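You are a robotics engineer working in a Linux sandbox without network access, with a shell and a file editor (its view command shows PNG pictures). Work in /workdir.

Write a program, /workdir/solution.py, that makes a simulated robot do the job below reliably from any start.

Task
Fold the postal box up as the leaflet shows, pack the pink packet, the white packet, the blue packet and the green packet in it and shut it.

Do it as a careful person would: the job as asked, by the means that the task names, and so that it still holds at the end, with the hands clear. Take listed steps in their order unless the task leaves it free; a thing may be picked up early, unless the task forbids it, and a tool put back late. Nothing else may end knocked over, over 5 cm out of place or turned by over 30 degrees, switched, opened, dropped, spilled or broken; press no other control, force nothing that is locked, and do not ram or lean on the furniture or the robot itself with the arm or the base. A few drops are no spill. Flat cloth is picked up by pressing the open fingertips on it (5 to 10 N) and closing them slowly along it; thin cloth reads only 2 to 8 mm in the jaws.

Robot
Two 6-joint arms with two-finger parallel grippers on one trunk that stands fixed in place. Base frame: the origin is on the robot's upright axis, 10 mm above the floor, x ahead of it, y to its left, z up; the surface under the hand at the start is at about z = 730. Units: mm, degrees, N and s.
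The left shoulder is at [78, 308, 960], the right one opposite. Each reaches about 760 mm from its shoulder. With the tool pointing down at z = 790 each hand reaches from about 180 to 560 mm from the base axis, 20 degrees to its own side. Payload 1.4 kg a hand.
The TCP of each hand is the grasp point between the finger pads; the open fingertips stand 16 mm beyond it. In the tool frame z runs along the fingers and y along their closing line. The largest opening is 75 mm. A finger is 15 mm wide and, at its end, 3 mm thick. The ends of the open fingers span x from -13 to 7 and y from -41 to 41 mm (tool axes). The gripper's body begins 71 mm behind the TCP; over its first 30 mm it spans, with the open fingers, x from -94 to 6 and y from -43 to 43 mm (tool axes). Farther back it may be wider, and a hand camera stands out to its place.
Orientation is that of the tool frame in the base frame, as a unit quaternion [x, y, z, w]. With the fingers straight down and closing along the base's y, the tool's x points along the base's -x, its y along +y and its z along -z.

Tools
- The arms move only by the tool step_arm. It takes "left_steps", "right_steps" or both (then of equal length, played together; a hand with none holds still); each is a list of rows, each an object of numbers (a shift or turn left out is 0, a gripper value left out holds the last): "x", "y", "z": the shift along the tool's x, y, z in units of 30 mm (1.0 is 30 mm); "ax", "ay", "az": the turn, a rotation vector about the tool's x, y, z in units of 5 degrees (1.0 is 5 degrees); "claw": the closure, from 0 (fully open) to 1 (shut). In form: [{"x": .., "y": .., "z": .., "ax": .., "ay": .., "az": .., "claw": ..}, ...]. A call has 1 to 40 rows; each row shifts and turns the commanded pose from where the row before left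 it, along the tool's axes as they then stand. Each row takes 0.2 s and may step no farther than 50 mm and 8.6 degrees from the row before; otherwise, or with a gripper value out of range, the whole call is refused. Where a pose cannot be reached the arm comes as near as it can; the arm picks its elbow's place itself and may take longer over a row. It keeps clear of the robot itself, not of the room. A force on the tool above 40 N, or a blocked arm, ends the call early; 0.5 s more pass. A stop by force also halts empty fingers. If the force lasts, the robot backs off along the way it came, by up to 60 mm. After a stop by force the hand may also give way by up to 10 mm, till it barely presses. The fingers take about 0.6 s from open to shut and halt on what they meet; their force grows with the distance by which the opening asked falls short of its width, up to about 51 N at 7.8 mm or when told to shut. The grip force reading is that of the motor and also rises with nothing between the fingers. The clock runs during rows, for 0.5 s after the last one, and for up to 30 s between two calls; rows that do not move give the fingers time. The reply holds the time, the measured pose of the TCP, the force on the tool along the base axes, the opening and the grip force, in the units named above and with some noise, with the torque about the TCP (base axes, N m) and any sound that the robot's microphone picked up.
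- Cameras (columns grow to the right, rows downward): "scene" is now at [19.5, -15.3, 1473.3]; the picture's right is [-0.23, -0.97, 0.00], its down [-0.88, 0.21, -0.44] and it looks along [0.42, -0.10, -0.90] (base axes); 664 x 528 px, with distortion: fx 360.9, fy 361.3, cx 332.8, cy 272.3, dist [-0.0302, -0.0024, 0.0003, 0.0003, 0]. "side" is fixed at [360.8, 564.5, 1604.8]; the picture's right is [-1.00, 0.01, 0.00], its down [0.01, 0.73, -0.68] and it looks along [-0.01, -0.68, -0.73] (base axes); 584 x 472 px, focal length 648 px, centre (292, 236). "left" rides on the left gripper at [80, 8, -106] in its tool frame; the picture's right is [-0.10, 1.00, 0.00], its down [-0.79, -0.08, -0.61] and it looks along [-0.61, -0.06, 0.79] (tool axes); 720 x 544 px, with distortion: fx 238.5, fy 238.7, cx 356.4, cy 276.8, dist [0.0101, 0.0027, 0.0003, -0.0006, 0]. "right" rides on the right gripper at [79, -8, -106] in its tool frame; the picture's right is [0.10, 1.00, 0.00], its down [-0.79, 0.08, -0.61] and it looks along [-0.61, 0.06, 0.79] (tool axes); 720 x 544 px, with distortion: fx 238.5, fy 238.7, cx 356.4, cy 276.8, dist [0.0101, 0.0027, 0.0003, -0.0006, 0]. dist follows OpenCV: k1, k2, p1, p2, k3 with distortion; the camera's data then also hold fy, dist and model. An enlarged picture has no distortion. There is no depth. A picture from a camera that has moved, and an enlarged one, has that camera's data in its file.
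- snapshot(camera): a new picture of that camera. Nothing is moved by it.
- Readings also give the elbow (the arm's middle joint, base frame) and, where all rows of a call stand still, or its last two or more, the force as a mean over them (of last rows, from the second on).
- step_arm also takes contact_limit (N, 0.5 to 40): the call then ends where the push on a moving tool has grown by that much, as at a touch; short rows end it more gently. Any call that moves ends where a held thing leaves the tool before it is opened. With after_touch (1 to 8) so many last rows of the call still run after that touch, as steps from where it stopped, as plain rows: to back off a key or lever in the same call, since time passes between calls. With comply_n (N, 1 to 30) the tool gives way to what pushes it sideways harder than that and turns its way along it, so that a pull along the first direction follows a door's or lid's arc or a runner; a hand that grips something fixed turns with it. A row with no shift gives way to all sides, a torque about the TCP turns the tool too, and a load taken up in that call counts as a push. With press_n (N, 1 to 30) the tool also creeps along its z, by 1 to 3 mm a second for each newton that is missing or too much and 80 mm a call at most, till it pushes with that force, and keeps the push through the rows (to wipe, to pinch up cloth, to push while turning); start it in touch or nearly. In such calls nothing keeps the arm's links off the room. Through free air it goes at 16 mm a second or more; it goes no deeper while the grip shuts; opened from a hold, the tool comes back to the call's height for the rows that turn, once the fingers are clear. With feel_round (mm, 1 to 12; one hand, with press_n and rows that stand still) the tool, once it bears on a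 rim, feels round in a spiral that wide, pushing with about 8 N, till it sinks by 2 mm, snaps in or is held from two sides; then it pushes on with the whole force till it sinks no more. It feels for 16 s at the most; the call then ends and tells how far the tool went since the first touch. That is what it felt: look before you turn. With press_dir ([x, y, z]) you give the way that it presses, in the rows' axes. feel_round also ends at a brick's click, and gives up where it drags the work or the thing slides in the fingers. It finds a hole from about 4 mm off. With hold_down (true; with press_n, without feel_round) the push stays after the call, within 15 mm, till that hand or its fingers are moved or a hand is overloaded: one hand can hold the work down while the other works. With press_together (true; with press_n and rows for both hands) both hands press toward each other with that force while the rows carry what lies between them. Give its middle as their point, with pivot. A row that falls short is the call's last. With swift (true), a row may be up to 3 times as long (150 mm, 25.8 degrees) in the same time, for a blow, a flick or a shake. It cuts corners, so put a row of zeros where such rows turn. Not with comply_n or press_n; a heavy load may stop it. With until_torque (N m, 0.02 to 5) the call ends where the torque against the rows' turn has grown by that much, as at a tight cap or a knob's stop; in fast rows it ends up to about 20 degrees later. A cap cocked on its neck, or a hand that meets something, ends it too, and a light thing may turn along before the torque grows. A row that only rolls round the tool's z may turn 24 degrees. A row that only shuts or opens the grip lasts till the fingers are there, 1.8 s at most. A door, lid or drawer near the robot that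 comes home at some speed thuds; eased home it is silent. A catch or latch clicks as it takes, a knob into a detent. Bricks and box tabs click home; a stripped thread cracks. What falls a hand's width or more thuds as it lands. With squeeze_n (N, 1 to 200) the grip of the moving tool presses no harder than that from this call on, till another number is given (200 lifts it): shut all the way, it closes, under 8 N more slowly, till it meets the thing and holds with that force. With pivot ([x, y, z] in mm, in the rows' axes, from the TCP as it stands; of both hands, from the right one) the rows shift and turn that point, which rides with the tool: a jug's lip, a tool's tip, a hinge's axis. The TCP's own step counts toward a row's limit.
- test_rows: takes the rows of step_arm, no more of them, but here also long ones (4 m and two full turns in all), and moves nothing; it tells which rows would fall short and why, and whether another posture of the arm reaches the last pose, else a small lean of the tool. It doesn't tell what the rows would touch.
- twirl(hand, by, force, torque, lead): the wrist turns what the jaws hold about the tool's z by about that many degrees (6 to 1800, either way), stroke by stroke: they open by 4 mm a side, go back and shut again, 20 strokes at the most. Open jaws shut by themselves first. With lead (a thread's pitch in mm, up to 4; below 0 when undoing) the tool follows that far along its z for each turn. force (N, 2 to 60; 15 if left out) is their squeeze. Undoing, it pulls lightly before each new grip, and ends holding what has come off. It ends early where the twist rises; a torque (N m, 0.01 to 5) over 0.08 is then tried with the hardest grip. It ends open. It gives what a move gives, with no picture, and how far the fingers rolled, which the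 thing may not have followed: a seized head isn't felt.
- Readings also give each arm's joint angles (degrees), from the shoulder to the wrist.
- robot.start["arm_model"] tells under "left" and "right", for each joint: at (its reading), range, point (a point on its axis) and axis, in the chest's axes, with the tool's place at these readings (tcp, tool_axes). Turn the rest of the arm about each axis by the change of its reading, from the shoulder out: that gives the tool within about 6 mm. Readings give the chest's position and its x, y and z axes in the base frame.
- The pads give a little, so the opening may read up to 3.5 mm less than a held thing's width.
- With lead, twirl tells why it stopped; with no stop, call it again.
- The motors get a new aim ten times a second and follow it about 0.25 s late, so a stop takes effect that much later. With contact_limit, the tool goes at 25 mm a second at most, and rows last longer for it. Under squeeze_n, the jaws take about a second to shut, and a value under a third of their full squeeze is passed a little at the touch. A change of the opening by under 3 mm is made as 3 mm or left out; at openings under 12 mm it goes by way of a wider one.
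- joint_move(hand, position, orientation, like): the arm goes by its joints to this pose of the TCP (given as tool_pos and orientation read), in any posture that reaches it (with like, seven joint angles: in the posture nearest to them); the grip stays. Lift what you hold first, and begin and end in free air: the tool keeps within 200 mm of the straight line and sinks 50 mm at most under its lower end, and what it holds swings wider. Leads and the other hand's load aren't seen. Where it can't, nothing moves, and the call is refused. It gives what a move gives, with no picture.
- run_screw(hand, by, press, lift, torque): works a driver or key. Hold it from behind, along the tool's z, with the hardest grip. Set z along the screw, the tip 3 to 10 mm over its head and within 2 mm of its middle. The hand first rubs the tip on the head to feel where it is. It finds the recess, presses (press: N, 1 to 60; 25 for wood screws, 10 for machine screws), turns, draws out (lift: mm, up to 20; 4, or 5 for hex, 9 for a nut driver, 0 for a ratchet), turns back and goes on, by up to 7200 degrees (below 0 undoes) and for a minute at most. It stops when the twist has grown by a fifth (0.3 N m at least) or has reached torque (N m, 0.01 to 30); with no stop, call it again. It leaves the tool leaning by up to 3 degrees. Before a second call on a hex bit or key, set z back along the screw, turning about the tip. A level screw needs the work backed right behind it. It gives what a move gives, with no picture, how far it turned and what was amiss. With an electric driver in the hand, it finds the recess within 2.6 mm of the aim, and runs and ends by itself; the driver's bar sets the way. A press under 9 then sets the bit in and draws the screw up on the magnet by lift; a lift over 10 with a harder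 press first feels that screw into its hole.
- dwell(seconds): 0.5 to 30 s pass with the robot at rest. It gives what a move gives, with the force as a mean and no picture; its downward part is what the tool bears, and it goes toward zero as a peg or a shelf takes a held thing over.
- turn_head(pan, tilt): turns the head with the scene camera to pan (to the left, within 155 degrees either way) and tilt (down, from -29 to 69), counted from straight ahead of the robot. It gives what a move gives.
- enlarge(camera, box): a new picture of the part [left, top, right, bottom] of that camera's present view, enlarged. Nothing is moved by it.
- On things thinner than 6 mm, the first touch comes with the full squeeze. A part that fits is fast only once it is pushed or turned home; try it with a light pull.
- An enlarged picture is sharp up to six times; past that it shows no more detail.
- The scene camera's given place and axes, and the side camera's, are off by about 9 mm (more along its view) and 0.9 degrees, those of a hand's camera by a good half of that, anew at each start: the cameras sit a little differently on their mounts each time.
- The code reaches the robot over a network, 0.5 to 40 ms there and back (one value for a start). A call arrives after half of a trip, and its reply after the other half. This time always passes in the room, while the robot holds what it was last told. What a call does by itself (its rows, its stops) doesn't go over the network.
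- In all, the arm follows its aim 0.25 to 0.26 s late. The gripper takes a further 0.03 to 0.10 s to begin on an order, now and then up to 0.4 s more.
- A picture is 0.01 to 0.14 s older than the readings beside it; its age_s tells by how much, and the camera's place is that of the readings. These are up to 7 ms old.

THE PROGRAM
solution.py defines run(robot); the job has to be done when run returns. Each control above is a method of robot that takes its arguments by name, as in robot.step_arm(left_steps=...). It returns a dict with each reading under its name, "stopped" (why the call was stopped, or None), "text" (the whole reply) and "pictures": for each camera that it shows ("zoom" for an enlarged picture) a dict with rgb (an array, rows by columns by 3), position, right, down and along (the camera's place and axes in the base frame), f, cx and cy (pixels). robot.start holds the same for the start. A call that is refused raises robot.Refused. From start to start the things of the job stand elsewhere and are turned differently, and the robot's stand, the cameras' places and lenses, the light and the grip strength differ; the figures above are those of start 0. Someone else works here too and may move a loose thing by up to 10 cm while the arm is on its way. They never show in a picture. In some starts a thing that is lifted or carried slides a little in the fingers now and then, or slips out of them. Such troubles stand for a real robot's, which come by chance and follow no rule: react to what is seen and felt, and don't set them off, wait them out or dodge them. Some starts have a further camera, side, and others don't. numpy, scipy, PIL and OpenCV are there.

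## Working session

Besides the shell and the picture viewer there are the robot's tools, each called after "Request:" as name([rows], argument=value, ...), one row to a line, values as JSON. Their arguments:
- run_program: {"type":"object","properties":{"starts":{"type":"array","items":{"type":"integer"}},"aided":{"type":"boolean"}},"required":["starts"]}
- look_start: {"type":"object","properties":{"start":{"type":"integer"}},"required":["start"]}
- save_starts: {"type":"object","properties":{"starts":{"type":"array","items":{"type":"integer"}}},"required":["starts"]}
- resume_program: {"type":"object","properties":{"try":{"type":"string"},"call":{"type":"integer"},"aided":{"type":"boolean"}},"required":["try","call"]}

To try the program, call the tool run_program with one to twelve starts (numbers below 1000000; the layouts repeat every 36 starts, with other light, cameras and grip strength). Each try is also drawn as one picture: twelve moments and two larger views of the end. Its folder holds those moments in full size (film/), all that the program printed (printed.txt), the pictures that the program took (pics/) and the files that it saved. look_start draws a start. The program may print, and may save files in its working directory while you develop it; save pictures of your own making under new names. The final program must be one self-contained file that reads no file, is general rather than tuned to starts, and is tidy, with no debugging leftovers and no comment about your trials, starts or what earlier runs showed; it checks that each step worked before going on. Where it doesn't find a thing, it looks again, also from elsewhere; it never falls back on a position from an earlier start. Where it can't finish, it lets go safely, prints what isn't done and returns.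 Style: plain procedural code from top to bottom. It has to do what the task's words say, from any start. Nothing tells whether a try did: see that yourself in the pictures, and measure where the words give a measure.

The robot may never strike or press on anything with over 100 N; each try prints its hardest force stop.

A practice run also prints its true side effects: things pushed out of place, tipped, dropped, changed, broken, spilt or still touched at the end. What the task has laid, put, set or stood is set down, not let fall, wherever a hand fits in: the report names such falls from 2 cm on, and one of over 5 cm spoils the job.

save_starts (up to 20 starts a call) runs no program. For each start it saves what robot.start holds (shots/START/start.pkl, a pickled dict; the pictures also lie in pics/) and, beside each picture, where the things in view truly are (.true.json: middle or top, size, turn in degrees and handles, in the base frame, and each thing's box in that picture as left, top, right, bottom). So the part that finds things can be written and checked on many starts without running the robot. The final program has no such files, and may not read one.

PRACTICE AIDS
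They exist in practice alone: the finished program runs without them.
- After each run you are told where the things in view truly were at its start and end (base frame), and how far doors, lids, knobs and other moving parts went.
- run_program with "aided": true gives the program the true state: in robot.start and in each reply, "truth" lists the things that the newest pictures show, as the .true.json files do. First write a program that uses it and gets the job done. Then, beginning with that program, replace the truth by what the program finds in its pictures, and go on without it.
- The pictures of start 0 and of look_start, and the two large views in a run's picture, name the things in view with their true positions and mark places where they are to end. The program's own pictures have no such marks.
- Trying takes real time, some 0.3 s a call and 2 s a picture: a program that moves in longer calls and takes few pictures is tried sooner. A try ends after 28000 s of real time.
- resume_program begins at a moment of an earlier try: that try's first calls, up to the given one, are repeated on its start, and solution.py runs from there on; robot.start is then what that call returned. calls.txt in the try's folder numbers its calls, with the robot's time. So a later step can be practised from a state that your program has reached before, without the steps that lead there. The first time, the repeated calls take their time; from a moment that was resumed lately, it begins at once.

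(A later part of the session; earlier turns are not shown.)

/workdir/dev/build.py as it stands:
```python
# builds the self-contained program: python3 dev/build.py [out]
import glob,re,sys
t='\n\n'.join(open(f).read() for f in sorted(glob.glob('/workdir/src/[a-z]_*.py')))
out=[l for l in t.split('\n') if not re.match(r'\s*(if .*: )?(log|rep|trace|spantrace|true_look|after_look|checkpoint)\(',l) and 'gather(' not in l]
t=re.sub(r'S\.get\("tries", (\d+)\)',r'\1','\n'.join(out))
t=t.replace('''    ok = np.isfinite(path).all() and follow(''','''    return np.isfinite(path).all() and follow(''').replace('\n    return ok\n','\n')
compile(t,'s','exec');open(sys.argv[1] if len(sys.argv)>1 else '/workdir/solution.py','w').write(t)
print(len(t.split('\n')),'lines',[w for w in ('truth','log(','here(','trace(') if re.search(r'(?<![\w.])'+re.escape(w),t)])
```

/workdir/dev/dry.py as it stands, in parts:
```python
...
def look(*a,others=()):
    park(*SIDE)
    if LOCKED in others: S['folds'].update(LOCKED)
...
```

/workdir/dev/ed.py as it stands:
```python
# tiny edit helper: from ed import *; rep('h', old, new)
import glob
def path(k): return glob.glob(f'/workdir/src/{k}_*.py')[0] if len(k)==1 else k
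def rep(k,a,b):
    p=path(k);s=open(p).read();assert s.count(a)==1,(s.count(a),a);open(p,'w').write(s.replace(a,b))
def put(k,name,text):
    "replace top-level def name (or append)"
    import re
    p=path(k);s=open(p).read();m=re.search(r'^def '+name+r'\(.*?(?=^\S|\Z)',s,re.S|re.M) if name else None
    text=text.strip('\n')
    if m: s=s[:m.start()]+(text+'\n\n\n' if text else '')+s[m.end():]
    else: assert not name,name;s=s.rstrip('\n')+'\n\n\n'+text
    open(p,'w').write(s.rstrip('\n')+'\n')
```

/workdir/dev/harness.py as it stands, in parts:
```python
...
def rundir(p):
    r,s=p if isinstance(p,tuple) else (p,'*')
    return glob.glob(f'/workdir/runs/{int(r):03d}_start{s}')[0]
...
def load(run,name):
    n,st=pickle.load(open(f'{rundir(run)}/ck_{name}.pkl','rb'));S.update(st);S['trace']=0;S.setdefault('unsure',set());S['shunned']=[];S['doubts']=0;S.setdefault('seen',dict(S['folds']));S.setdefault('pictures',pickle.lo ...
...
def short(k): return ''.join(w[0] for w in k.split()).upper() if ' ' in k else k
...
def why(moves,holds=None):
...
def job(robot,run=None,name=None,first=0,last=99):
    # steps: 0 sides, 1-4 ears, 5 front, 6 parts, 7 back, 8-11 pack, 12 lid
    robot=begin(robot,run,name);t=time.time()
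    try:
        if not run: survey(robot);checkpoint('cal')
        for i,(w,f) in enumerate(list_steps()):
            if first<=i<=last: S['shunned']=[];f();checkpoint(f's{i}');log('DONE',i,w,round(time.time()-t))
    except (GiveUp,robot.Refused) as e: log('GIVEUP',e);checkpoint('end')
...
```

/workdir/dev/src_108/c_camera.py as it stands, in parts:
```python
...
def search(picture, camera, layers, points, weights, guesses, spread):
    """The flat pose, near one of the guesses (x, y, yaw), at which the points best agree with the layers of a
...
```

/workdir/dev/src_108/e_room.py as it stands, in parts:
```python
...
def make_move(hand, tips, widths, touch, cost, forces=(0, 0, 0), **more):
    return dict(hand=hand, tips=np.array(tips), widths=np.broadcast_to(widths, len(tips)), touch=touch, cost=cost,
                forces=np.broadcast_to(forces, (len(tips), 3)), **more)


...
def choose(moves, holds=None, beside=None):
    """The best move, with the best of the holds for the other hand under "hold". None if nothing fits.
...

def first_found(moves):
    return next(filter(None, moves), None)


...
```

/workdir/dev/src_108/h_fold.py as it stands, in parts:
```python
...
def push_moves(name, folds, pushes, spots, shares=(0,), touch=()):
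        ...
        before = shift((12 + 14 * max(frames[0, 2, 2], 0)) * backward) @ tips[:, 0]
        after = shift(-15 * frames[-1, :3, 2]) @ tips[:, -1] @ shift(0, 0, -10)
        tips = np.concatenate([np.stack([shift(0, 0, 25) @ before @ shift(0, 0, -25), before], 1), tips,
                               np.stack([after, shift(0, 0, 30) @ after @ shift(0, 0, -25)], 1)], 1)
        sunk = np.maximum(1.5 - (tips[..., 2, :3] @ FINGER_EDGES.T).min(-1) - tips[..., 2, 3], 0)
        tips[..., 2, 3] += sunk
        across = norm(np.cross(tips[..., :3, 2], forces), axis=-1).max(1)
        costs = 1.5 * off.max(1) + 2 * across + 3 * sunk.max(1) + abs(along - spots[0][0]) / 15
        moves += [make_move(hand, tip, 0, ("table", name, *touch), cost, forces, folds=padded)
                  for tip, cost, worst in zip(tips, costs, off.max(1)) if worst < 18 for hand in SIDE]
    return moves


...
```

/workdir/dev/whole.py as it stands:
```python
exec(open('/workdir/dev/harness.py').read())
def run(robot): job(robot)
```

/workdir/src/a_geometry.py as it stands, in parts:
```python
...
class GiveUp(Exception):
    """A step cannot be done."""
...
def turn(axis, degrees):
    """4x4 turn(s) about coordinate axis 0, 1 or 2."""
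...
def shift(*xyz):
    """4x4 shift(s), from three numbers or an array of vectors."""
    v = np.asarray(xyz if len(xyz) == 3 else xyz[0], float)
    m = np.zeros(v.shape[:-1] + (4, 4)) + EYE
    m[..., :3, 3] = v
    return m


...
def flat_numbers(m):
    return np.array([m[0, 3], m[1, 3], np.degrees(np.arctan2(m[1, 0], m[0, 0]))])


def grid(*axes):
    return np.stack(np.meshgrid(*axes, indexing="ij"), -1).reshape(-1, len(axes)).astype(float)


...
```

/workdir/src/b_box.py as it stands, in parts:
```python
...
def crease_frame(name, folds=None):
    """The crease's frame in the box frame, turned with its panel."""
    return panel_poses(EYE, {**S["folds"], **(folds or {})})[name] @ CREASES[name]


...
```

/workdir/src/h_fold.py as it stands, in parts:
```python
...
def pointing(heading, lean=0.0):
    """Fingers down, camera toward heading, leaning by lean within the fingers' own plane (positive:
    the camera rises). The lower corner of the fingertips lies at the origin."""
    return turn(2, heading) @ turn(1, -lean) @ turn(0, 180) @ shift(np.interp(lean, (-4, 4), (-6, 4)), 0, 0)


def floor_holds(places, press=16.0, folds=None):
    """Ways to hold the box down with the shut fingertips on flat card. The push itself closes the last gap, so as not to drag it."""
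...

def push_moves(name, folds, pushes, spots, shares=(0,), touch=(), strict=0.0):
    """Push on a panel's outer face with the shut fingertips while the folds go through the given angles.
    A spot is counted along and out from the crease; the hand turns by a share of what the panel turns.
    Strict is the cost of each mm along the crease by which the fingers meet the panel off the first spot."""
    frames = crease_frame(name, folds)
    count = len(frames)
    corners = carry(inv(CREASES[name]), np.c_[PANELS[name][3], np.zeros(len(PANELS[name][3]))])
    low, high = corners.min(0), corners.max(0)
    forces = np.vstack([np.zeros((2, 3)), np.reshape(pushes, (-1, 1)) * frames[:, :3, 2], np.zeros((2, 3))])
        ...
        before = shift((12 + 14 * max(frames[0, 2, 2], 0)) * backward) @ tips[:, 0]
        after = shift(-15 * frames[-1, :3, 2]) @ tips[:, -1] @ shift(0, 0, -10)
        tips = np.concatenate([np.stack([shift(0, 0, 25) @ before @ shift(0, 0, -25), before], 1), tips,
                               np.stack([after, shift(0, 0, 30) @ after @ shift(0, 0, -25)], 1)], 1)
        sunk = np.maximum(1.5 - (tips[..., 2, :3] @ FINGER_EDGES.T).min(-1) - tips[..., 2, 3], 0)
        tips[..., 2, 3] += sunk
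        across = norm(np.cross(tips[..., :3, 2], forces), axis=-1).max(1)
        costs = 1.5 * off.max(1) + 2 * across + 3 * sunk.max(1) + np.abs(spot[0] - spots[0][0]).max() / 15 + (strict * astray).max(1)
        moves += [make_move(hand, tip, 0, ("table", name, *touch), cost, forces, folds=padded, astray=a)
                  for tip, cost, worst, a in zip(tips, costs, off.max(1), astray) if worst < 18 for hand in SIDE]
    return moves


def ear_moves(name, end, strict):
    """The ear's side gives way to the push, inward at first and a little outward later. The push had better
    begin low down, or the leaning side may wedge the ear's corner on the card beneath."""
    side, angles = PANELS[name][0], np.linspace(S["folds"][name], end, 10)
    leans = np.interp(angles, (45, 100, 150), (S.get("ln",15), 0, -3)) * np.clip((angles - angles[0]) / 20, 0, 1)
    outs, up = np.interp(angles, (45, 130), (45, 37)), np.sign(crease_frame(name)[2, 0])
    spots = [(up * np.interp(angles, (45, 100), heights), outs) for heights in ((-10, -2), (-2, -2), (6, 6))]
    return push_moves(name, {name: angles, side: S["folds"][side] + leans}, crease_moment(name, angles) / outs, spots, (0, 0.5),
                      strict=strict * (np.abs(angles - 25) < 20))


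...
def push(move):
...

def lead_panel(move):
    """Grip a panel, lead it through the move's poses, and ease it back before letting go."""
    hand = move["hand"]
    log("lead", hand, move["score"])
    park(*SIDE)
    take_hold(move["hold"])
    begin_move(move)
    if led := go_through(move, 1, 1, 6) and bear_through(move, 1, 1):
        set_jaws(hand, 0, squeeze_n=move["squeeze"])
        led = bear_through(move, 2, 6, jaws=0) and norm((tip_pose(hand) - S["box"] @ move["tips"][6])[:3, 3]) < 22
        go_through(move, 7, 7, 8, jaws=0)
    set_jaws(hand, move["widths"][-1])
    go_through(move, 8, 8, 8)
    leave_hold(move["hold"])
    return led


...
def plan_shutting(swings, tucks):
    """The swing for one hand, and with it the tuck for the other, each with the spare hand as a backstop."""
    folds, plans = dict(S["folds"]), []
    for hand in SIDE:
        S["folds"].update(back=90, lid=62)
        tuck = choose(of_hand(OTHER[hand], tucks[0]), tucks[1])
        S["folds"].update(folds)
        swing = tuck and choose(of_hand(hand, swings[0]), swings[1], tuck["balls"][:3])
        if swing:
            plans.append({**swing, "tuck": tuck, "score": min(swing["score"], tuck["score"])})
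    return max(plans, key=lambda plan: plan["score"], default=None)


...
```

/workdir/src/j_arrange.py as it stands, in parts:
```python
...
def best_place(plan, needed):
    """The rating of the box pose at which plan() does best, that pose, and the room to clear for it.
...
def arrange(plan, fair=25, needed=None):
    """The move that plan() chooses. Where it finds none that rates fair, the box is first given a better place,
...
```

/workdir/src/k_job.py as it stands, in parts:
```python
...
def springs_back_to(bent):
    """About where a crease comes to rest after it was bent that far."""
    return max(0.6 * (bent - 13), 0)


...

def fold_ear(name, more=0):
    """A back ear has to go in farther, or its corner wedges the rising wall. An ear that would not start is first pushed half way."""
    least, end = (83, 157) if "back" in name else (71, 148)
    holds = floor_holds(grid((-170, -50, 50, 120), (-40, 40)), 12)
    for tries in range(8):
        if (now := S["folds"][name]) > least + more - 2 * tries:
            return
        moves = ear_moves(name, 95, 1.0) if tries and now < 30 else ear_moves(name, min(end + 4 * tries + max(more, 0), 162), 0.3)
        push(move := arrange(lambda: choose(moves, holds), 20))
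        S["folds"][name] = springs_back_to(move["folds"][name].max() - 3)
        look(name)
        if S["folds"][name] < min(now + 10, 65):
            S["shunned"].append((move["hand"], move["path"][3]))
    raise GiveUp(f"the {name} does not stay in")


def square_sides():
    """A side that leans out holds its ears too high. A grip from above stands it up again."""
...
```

```bash
cd /workdir/dev && sed -i 's/S.get("ln",15)/10/' ../src/h_fold.py && cat > q_.py <<'EOF'
from t_pk import *
import re
holds = floor_holds(grid((-170, -50, 50, 120), (-40, 40)), 12)
for s in sys.argv[1:]:
    r=('108',s);d=rundir(r);o=open(d+'/o.txt').read();out=[]
    m=re.search(r'\[(\d+)\] push \w+ (\d+)',o)
    for end,st_ in ((148,.3),(95,1)):
        load(r,m[1]);b=flat_numbers(S['box']).round();mvs=ear_moves("left front ear",end,st_);t=time.time();m0=choose(mvs,holds)
        rating,goal,room=best_place(lambda:choose(mvs,holds),None);S['box']=goal;S['packets']={};mv=choose(mvs,holds)
        print(s,b,end,m0 and f"{m0['score']:.0f}/{m0['astray'][1:3].max():.0f}",mv and f" {mv['hand'][0]}{mv['score']:.0f}/{mv['astray'][1:3].max():.0f}",round(time.time()-t))
EOF
(python3 q_.py 135 122 110 > /tmp/a.txt & python3 q_.py 117 121 > /tmp/b.txt; wait); cat /tmp/a.txt /tmp/b.txt | cut -c1-80
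```

```text
place [370. -90.  66.] 6.5 70 overhang -10.0
135 [ 409. -190.   40.] 148 24/26  l30/29 30
place [330. -70.  78.] -2.6 70 overhang 50.0
135 [ 409. -190.   40.] 95 6/25  l39/4 35
place [350. -50.  90.] 32.4 39 overhang 22.4
122 [ 420. -162.   42.] 148 22/28  l45/5 22
place [370. -30.  90.] 27.3 59 overhang 22.4
122 [ 420. -162.   42.] 95 2/28  l40/0 45
place [ 400.4 -213.8   40.1] 15.1 70 overhang -110.0
110 [ 400. -214.   40.] 148 22/29  r22/29 26
place [330. -70.  90.] 7.8 70 overhang 44.7
110 [ 400. -214.   40.] 95 3/28  l41/0 38
place [350. -50.  78.] 26.3 63 overhang -10.0
117 [404. -69.  40.] 148 21/29  l42/4 31
place [350. -50.  78.] 23.6 70 overhang -10.0
117 [404. -69.  40.] 95 3/29  l39/4 39
place [ 395.5 -133.7   47.1] 15.2 70 overhang -120.4
121 [ 395. -134.   47.] 148 20/29  r20/29 32
place [370. -10.  78.] 13.2 70 overhang 14.1
121 [ 395. -134.   47.] 95 -1/30  l39/4 34
```

```bash
cd /workdir && for s in 110 112 114 117 121 122; do dev/s 108 $s | sed -n 2p | cut -c1-330; done; grep -n "JOINT_LOW =\|JOINT_HIGH =" src/a_geometry.py
```

```text
 pushR29 LFE 10; pushR30 LFE 12; pushR27 LFE 82;  pushL45 RFE 74;  pushR35 LBE 80;  place[530 -90 30] 19 aside pink [608 -56 32] right [350 -640 -49] 41 there pink [-1 2 2]  grip pink right 40 43 way 48 70 put pink 43 [3 -11 10] aside green [521 34 155] left [610 230 -7] 37 there green [-3 -2 1]  grip green left 37 41 way 16 45 
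 place[390 -130 30] 27 tow LS 82; pushR38 LFE 71;  pushL45 RFE 75;  pushR40 LBE 80;  place[450 -110 66] 34 tow RS 81; pushR39 RBE 82; <4@461 841s>
 place[390 10 60] 24 aside green [547 97 55] left [630 330 3] 52 there green [0 -4 2]  grip green left 51 41 way 34 19 put green 41 [-1 0 1] tow RS 82; pushL39 LFE 77;  pushL45 RFE 79;  pushR45 LBE 82;  place[470 -70 36] 26 tow RS 81; pushL32 RBE 79; <4@449 897s>
 pushR27 LFE 84;  pushL46 RFE 76;  pushR49 LBE 85;  place[410 10 78] 24 aside white [533 154 64] left [480 300 0] 47 there white [-6 0 -0]  grip white left 46 41 way 39 16 put white 41 [-2 0 -1] tow RS 82; pushR36 RBE 80; <4@395 703s>
 pushR29 LFE 7; place[390 -130 36] 22 tow RS 80; pushR32 LFE 12; pushR32 LFE 12; pushR32 LFE 67; pushL48 LFE 87;  pushL45 RFE 75;  pushR39 LBE 84;  place[450 -150 30] 22 tow RS 80; pushL33 RBE 81; <4@487 1001s>
 pushR27 LFE 83;  pushL45 RFE 75;  pushR47 LBE 79;  place[410 -50 72] 26 tow LS 81; pushR30 RBE 80; <4@511 948s>
90:JOINT_LOW = np.array([-148, -88, 2, -88, 2, -118.0])
91:JOINT_HIGH = np.array([173, 118, 175, 88, 178, 118.0])
```

```bash
cd /workdir/dev && cat > e_.py <<'EOF'
from ed import *
rep('h','def lead_panel(move):','''def twist_moves(name, end):
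    """Grip an ear from above and turn it in about its crease."""
    side, start = PANELS[name][0], S["folds"][name]
    folds = {name: np.r_[start, np.linspace(start, end, 6), [max(start, springs_back_to(end))] * 2],
             side: np.maximum(S["folds"][side], (0, 0, 83, 85, 85, 85, 85, 85, 85))}
    up = np.sign(crease_frame(name)[2, 0])
    frames = crease_frame(name, folds) @ turn(1, 90 * up) @ turn(2, 90)
    backs = shift(np.outer([-45, *[0] * 7, -45], (0, 0, 1)))
    return [make_move(hand, frames @ shift(out, 0, 3) @ pointing(heading, lean) @ backs, 30, (name, side), abs(lean) / 4 + 3 * (heading == 0),
                      folds=folds, squeeze=25)
            for hand, (heading, lean, out) in product(SIDE, ((180, 0, 42), (180, -15, 37), (180, -30, 40), (180, 15, 46),
                                                             (0, 0, 45), (0, -15, 49), (0, -30, 47)))]


def lead_panel(move):''')
EOF
python3 e_.py
cat > q_.py <<'EOF'
from t_pk import *
import re
holds = floor_holds(grid((-170, -50, 50, 120), (-40, 40)), 12)
for d in sorted(glob.glob('/workdir/runs/108*')):
    r=tuple(d.split('/')[-1].split('_start'));out=[];load(r,'s0');t=time.time()
    for name in ("left front ear", "right front ear", "left back ear", "right back ear"):
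        s=f'{short(name)}:'
        for end in (80,120,155):
            mv=choose(twist_moves(name,end),holds);s+=f" {mv['hand'][0]}{mv['score']:.0f}" if mv else ' -'
        mv=choose(twist_moves(name,end));s+=f" ({mv['hand'][0]}{mv['score']:.0f})" if mv else ' (-)'
        out.append(s)
    print(r[1],flat_numbers(S['box']).round(),' | '.join(out),round(time.time()-t))
print(twist_moves("left front ear",90)[0]['tips'][1])
EOF
python3 q_.py
```

```text
110 [ 400. -214.   40.] LFE: r19 - - (-) | RFE: l54 l54 l54 (l56) | LBE: r53 r50 r49 (r56) | RBE: r1 - - (-) 3
112 [ 466. -212.   46.] LFE: - - - (-) | RFE: l50 l50 l50 (l52) | LBE: r51 r43 r43 (r57) | RBE: l50 l45 - (-) 2
114 [ 401. -116.   53.] LFE: - - - (-) | RFE: l58 l58 l58 (l60) | LBE: r55 r52 r44 (r48) | RBE: r14 - - (-) 3
116 [ 339. -245.   33.] LFE: r41 - - (-) | RFE: l54 l54 l54 (l56) | LBE: r42 r48 r48 (r53) | RBE: - - - (-) 3
117 [404. -69.  40.] LFE: r14 - - (-) | RFE: l58 l58 l58 (l60) | LBE: r55 r53 - (-) | RBE: - - - (-) 3
121 [ 395. -134.   47.] LFE: - - - (-) | RFE: l58 l58 l58 (l60) | LBE: r55 r53 r36 (r40) | RBE: - - - (-) 3
122 [ 420. -162.   42.] LFE: - - - (-) | RFE: l54 l54 l54 (l56) | LBE: r55 r53 r34 (r38) | RBE: l26 - - (-) 3
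135 [ 409. -190.   40.] LFE: r23 - - (-) | RFE: l54 l54 l54 (l56) | LBE: r53 r52 r41 (r45) | RBE: - - - (-) 3
[[  -1.     0.     0.   131.2]
 [   0.     1.     0.1 -110.5]
 [  -0.     0.1   -1.    28.7]
 [   0.     0.     0.     1. ]]
```

```bash
cd /workdir/dev && cat > q_.py <<'EOF'
from t_pk import *
holds = floor_holds(grid((-170, -50, 50, 120), (-40, 40)), 12)
for s in (112,114,121,122):
    load((108,s),'s0');mv=choose(twist_moves("left front ear",80));print(s,mv and (mv['hand'],mv['score']));why(twist_moves("left front ear",80),holds)
EOF
python3 q_.py
```

```text
112 None
why left reach 0 top [] room 0 best [] {} holds 287
why right reach 0 top [] room 0 best [] {} holds 67
114 None
why left reach 0 top [] room 0 best [] {} holds 253
why right reach 0 top [] room 0 best [] {} holds 224
121 None
why left reach 0 top [] room 0 best [] {} holds 249
why right reach 0 top [] room 0 best [] {} holds 223
122 None
why left reach 0 top [] room 0 best [] {} holds 269
why right reach 0 top [] room 0 best [] {} holds 187
```

```bash
cd /workdir/dev && cat > q_.py <<'EOF'
from t_pk import *
holds = floor_holds(grid((-170, -50, 50, 120), (-40, 40)), 12)
for s in sys.argv[1:]:
    load((108,s),'s0');b=flat_numbers(S['box']).round();mvs=twist_moves("left front ear",80);t=time.time()
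    rating,goal,room=best_place(lambda:choose(mvs,holds),None);S['box']=goal;S['packets']={};mv=choose(mvs,holds);S['folds']['left front ear']=40;m2=choose(ear_moves('left front ear',148,.3),holds)
    print(s,b,mv and f" {mv['hand'][0]}{mv['score']:.0f}",m2 and round(m2['score']),round(time.time()-t))
EOF
(python3 q_.py 135 122 110 112 > /tmp/a.txt & python3 q_.py 117 121 114 > /tmp/b.txt; wait); cat /tmp/a.txt /tmp/b.txt | cut -c1-80
```

```text
place [ 390. -170.   36.] 31.2 44 overhang -86.0
135 [ 409. -190.   40.]  r52 28 8
place [390. -90.  30.] 39.6 12 overhang -50.0
122 [ 420. -162.   42.]  r54 29 2
place [ 390. -210.   30.] 38.0 31 overhang -110.0
110 [ 400. -214.   40.]  r50 24 5
place [ 390. -130.   30.] 39.1 12 overhang -10.0
112 [ 466. -212.   46.]  r54 30 2
place [350. -50.  84.] 28.9 53 overhang 10.0
117 [404. -69.  40.]  l48 49 6
place [ 390. -150.   36.] 36.5 36 overhang -113.1
121 [ 395. -134.   47.]  r47 29 6
place [350.  30.  78.] 31.8 41 overhang 10.0
114 [ 401. -116.   53.]  l54 49 6
```

```bash
cd /workdir/dev && cp ../src/h_fold.py h_fold_earpush.py && cp ../src/k_job.py k_job_earpush.py && cat > e_.py <<'EOF'
from ed import *
import re
old=open('src_108/h_fold.py').read()
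def was(n): return re.search(r'^def '+n+r'\(.*?(?=^\S|\Z)',old,re.S|re.M)[0]
put('h','push_moves',was('push_moves'));put('h','ear_moves','')
put('k','fold_ear','''
def fold_ear(name, more=0):
    """A back ear has to go in farther, or its corner wedges the rising wall. Where the wrist cannot turn that far, it goes in stages."""
    least, end = (82 + more, 159) if "back" in name else (71 + more, 147)
    holds = floor_holds(grid((-170, -50, 50, 120), (-40, 40)), 10)
    for tries in range(8):
        if (now := S["folds"][name]) > least - 1.5 * tries:
            return
        moves = [{**move, "cost": move["cost"] + less / 4} for less in (0, 30, 60) if not less or springs_back_to(end - less) > now + 15
                 for move in twist_moves(name, min(end + 3 * tries, 163) - less)]
        if lead_panel(move := arrange(lambda: choose(moves, holds), 20)):
            S["folds"][name] = move["folds"][name][-1]
        look(name)
        if S["folds"][name] < move["folds"][name][-1] - 20:
            S["shunned"].append((move["hand"], move["path"][1]))
    raise GiveUp(f"the {name} does not stay in")
''')
EOF
python3 e_.py; cd ..; for s in 135 112; do cat > solution.py <<EOF
exec(open('/workdir/dev/harness.py').read())
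def run(robot): job(robot,(108,$s),'s0',1,4)
EOF
python3 dev/dry.py 2500 | grep -v CHECKP | cut -c1-110| sed 's/^\[[0-9]*\] //' | tr '\n' ';'; echo; done; grep "DONE 0" runs/108_start112/o.txt
```

```text
place [ 390. -170.   30.] 14.1 70 overhang -76.2;aside white [ 622.7 -207.2  107. ] right [ 620.  -250.     5.1] -11;grip white right -10.7 42;way (27, 27);put white 42 [-0.  0. -0.];tow [ 409.3 -189.8   39.7] ('right', array([ 390., -170.,   30.]), 60) [];lead right 33.5;lead right 36.8;DONE 1 fold the left front ear in 12;lead left 54.6;DONE 2 fold the right front ear in 13;lead right 40.3;lead right 40.2;place [370. -90.  66.] 18.8 70 overhang -10.0;aside pink [483.6  97.2  44.6] left [570.  170.  -14.3] 32;grip pink left 32.0 42;way (30, 19);put pink 42 [-0.  0. -0.];tow [ 390. -170.   30.] ('left', array([370., -90.,  66.]), 57) [];lead right 34.4;DONE 3 fold the left back ear in 24;place [470. -90.  48.] 25.4 67 overhang -76.2;aside blue [588.2  83.5  23.9] right [ 680.  -160.    12.7] 1;grip blue right 1.5 42;way (20, 54);put blue 42 [-0.  0. -0.];tow [370. -90.  66.] ('left', array([470., -90.,  48.]), 57) ['green'];lead left 52.8;DONE 4 fold the right back ear in 55; dry time 54.6;
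place [410. -90.  30.] 24.4 70 overhang 22.4;tow [ 465.7 -211.9   46.2] ('right', array([410., -90.,  30.]), 60) [];lead right 39.6;lead right 26.6;DONE 1 fold the left front ear in 8;lead left 54.6;DONE 2 fold the right front ear in 9;lead right 40.3;lead right 33.8;place [ 450. -110.   60.] 38.6 15 overhang -10.0;tow [410. -90.  30.] ('left', array([ 450., -110.,   60.]), 60) [];lead right 46.3;DONE 3 fold the left back ear in 13;lead left 52.1;DONE 4 fold the right back ear in 13; dry time 13.5;
[352] DONE 0 fold the sides up 537
```

```bash
cd /workdir/dev && cp h_fold_earpush.py ../src/h_fold.py && cat > e_.py <<'EOF'
from ed import *
rep('h',', folds=padded, astray=a)',', folds=padded)')
rep('h','for tip, cost, worst, a in zip(tips, costs, off.max(1), astray)','for tip, cost, worst in zip(tips, costs, off.max(1))')
rep('h','def ear_moves(name, end, strict):','def ear_moves(name, end):')
rep('h','strict=strict * (np.abs(angles - 25) < 20))','strict=0.6 * (np.abs(angles - 23) < 15))')
rep('e','def first_found(moves):','''def best_found(moves):
    return max(filter(None, moves), key=lambda move: move["score"], default=None)


def first_found(moves):''')
rep('h','return max(plans, key=lambda plan: plan["score"], default=None)','return best_found(plans)')
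put('k','fold_ear','''
def fold_ear(name, more=0):
    """Push or twist an ear in, whichever suits the arms better. A back ear has to go farther, or its corner wedges the rising wall."""
    least, end = (82 + more, 157) if "back" in name else (71 + more, 147)
    holds = floor_holds(grid((-170, -50, 50, 120), (-40, 40)), 10)
    for tries in range(8):
        if (now := S["folds"][name]) > least - 1.5 * tries:
            return
        end = min(end + 4 * (now > 64), 163)
        pushes = ear_moves(name, end)
        twists = [{**move, "cost": move["cost"] + less / 4} for less in (0, 30, 60) if not less or springs_back_to(end - less) > now + 30
                  for move in twist_moves(name, end - less)]
        move = arrange(lambda: best_found(choose(moves, holds) for moves in (pushes, twists)), 20)
        if lead_panel(move) if "squeeze" in move else push(move):
            S["folds"][name] = springs_back_to(move["folds"][name].max())
        look(name)
        if S["folds"][name] < min(now + 10, 64):
            S["shunned"].append((move["hand"], move["path"][3]))
    raise GiveUp(f"the {name} does not stay in")
''')
EOF
python3 e_.py; cd ..; for s in 135 112; do cat > solution.py <<EOF
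exec(open('/workdir/dev/harness.py').read())
def run(robot): job(robot,(108,$s),'s0',1,4)
EOF
python3 dev/dry.py 2500 | grep -v "CHECKP\|way\|put\|grip" | cut -c1-90| sed 's/^\[[0-9]*\] //' | tr '\n' ';'; echo; done; cp dev/whole.py solution.py; dev/dryall 0 8 4 6
```

```text
place [ 390. -170.   30.] 14.1 70 overhang -76.2;aside white [ 622.7 -207.2  107. ] right [ 620.  -250.     5.1] -11;tow [ 409.3 -189.8   39.7] ('right', array([ 390., -170.,   30.]), 60) [];lead right 33.5;push right 37.2;DONE 1 fold the left front ear in 40;lead left 54.6;DONE 2 fold the right front ear in 42;lead right 40.3;push right 39.6;DONE 3 fold the left back ear in 44;place [ 470. -110.   36.] 4.0 70 overhang -106.3;aside blue [588.2  83.5  23.9] left [590.  150.  -15.8] 26;draw green 35.1 [644.1 -76.2  42.2] [581.3  10.4  16. ];aside green [556.6  44.4  42.2] right [ 610.  -340.    -4.2] -52;tow [ 390. -170.   30.] ('left', array([ 470., -110.,   36.]), 60) [];lead left 52.8;DONE 4 fold the right back ear in 154; dry time 154.1;
place [410. -90.  30.] 24.4 70 overhang 22.4;tow [ 465.7 -211.9   46.2] ('right', array([410., -90.,  30.]), 60) [];lead right 39.6;push right 31.9;DONE 1 fold the left front ear in 27;lead left 54.6;DONE 2 fold the right front ear in 28;lead right 40.7;push right 47.7;DONE 3 fold the left back ear in 31;place [ 450. -110.   66.] 41.3 5 overhang -10.0;tow [410. -90.  30.] ('left', array([ 450., -110.,   66.]), 58) [];lead left 48.6;DONE 4 fold the right back ear in 41; dry time 41.1;
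0 113 s place 8 tow 8 aside 4 draw 0 low push4 push22 lead26 | ok ['12']
4 83 s place 8 tow 6 aside 2 draw 2 low push20 lead24 shut34 | ok ['12']
6 92 s place 9 tow 8 aside 2 draw 1 low push20 push23 lead26 | ok ['12']
8 169 s place 8 tow 7 aside 3 draw 1 low lead20 push21 roll26 | ok ['12']
```

```bash
cd /workdir && sed -i 's|move\["cost"\] + less / 4}|move["cost"] + less / 3}|' src/k_job.py && cp -r src dev/src_109 && cp dev/whole.py solution.py && python3 dev/build.py /tmp/final.py && python3 -m pyflakes /tmp/final.py 2>&1 | head
```

```text
2179 lines []
python3.13: No module named pyflakes
```

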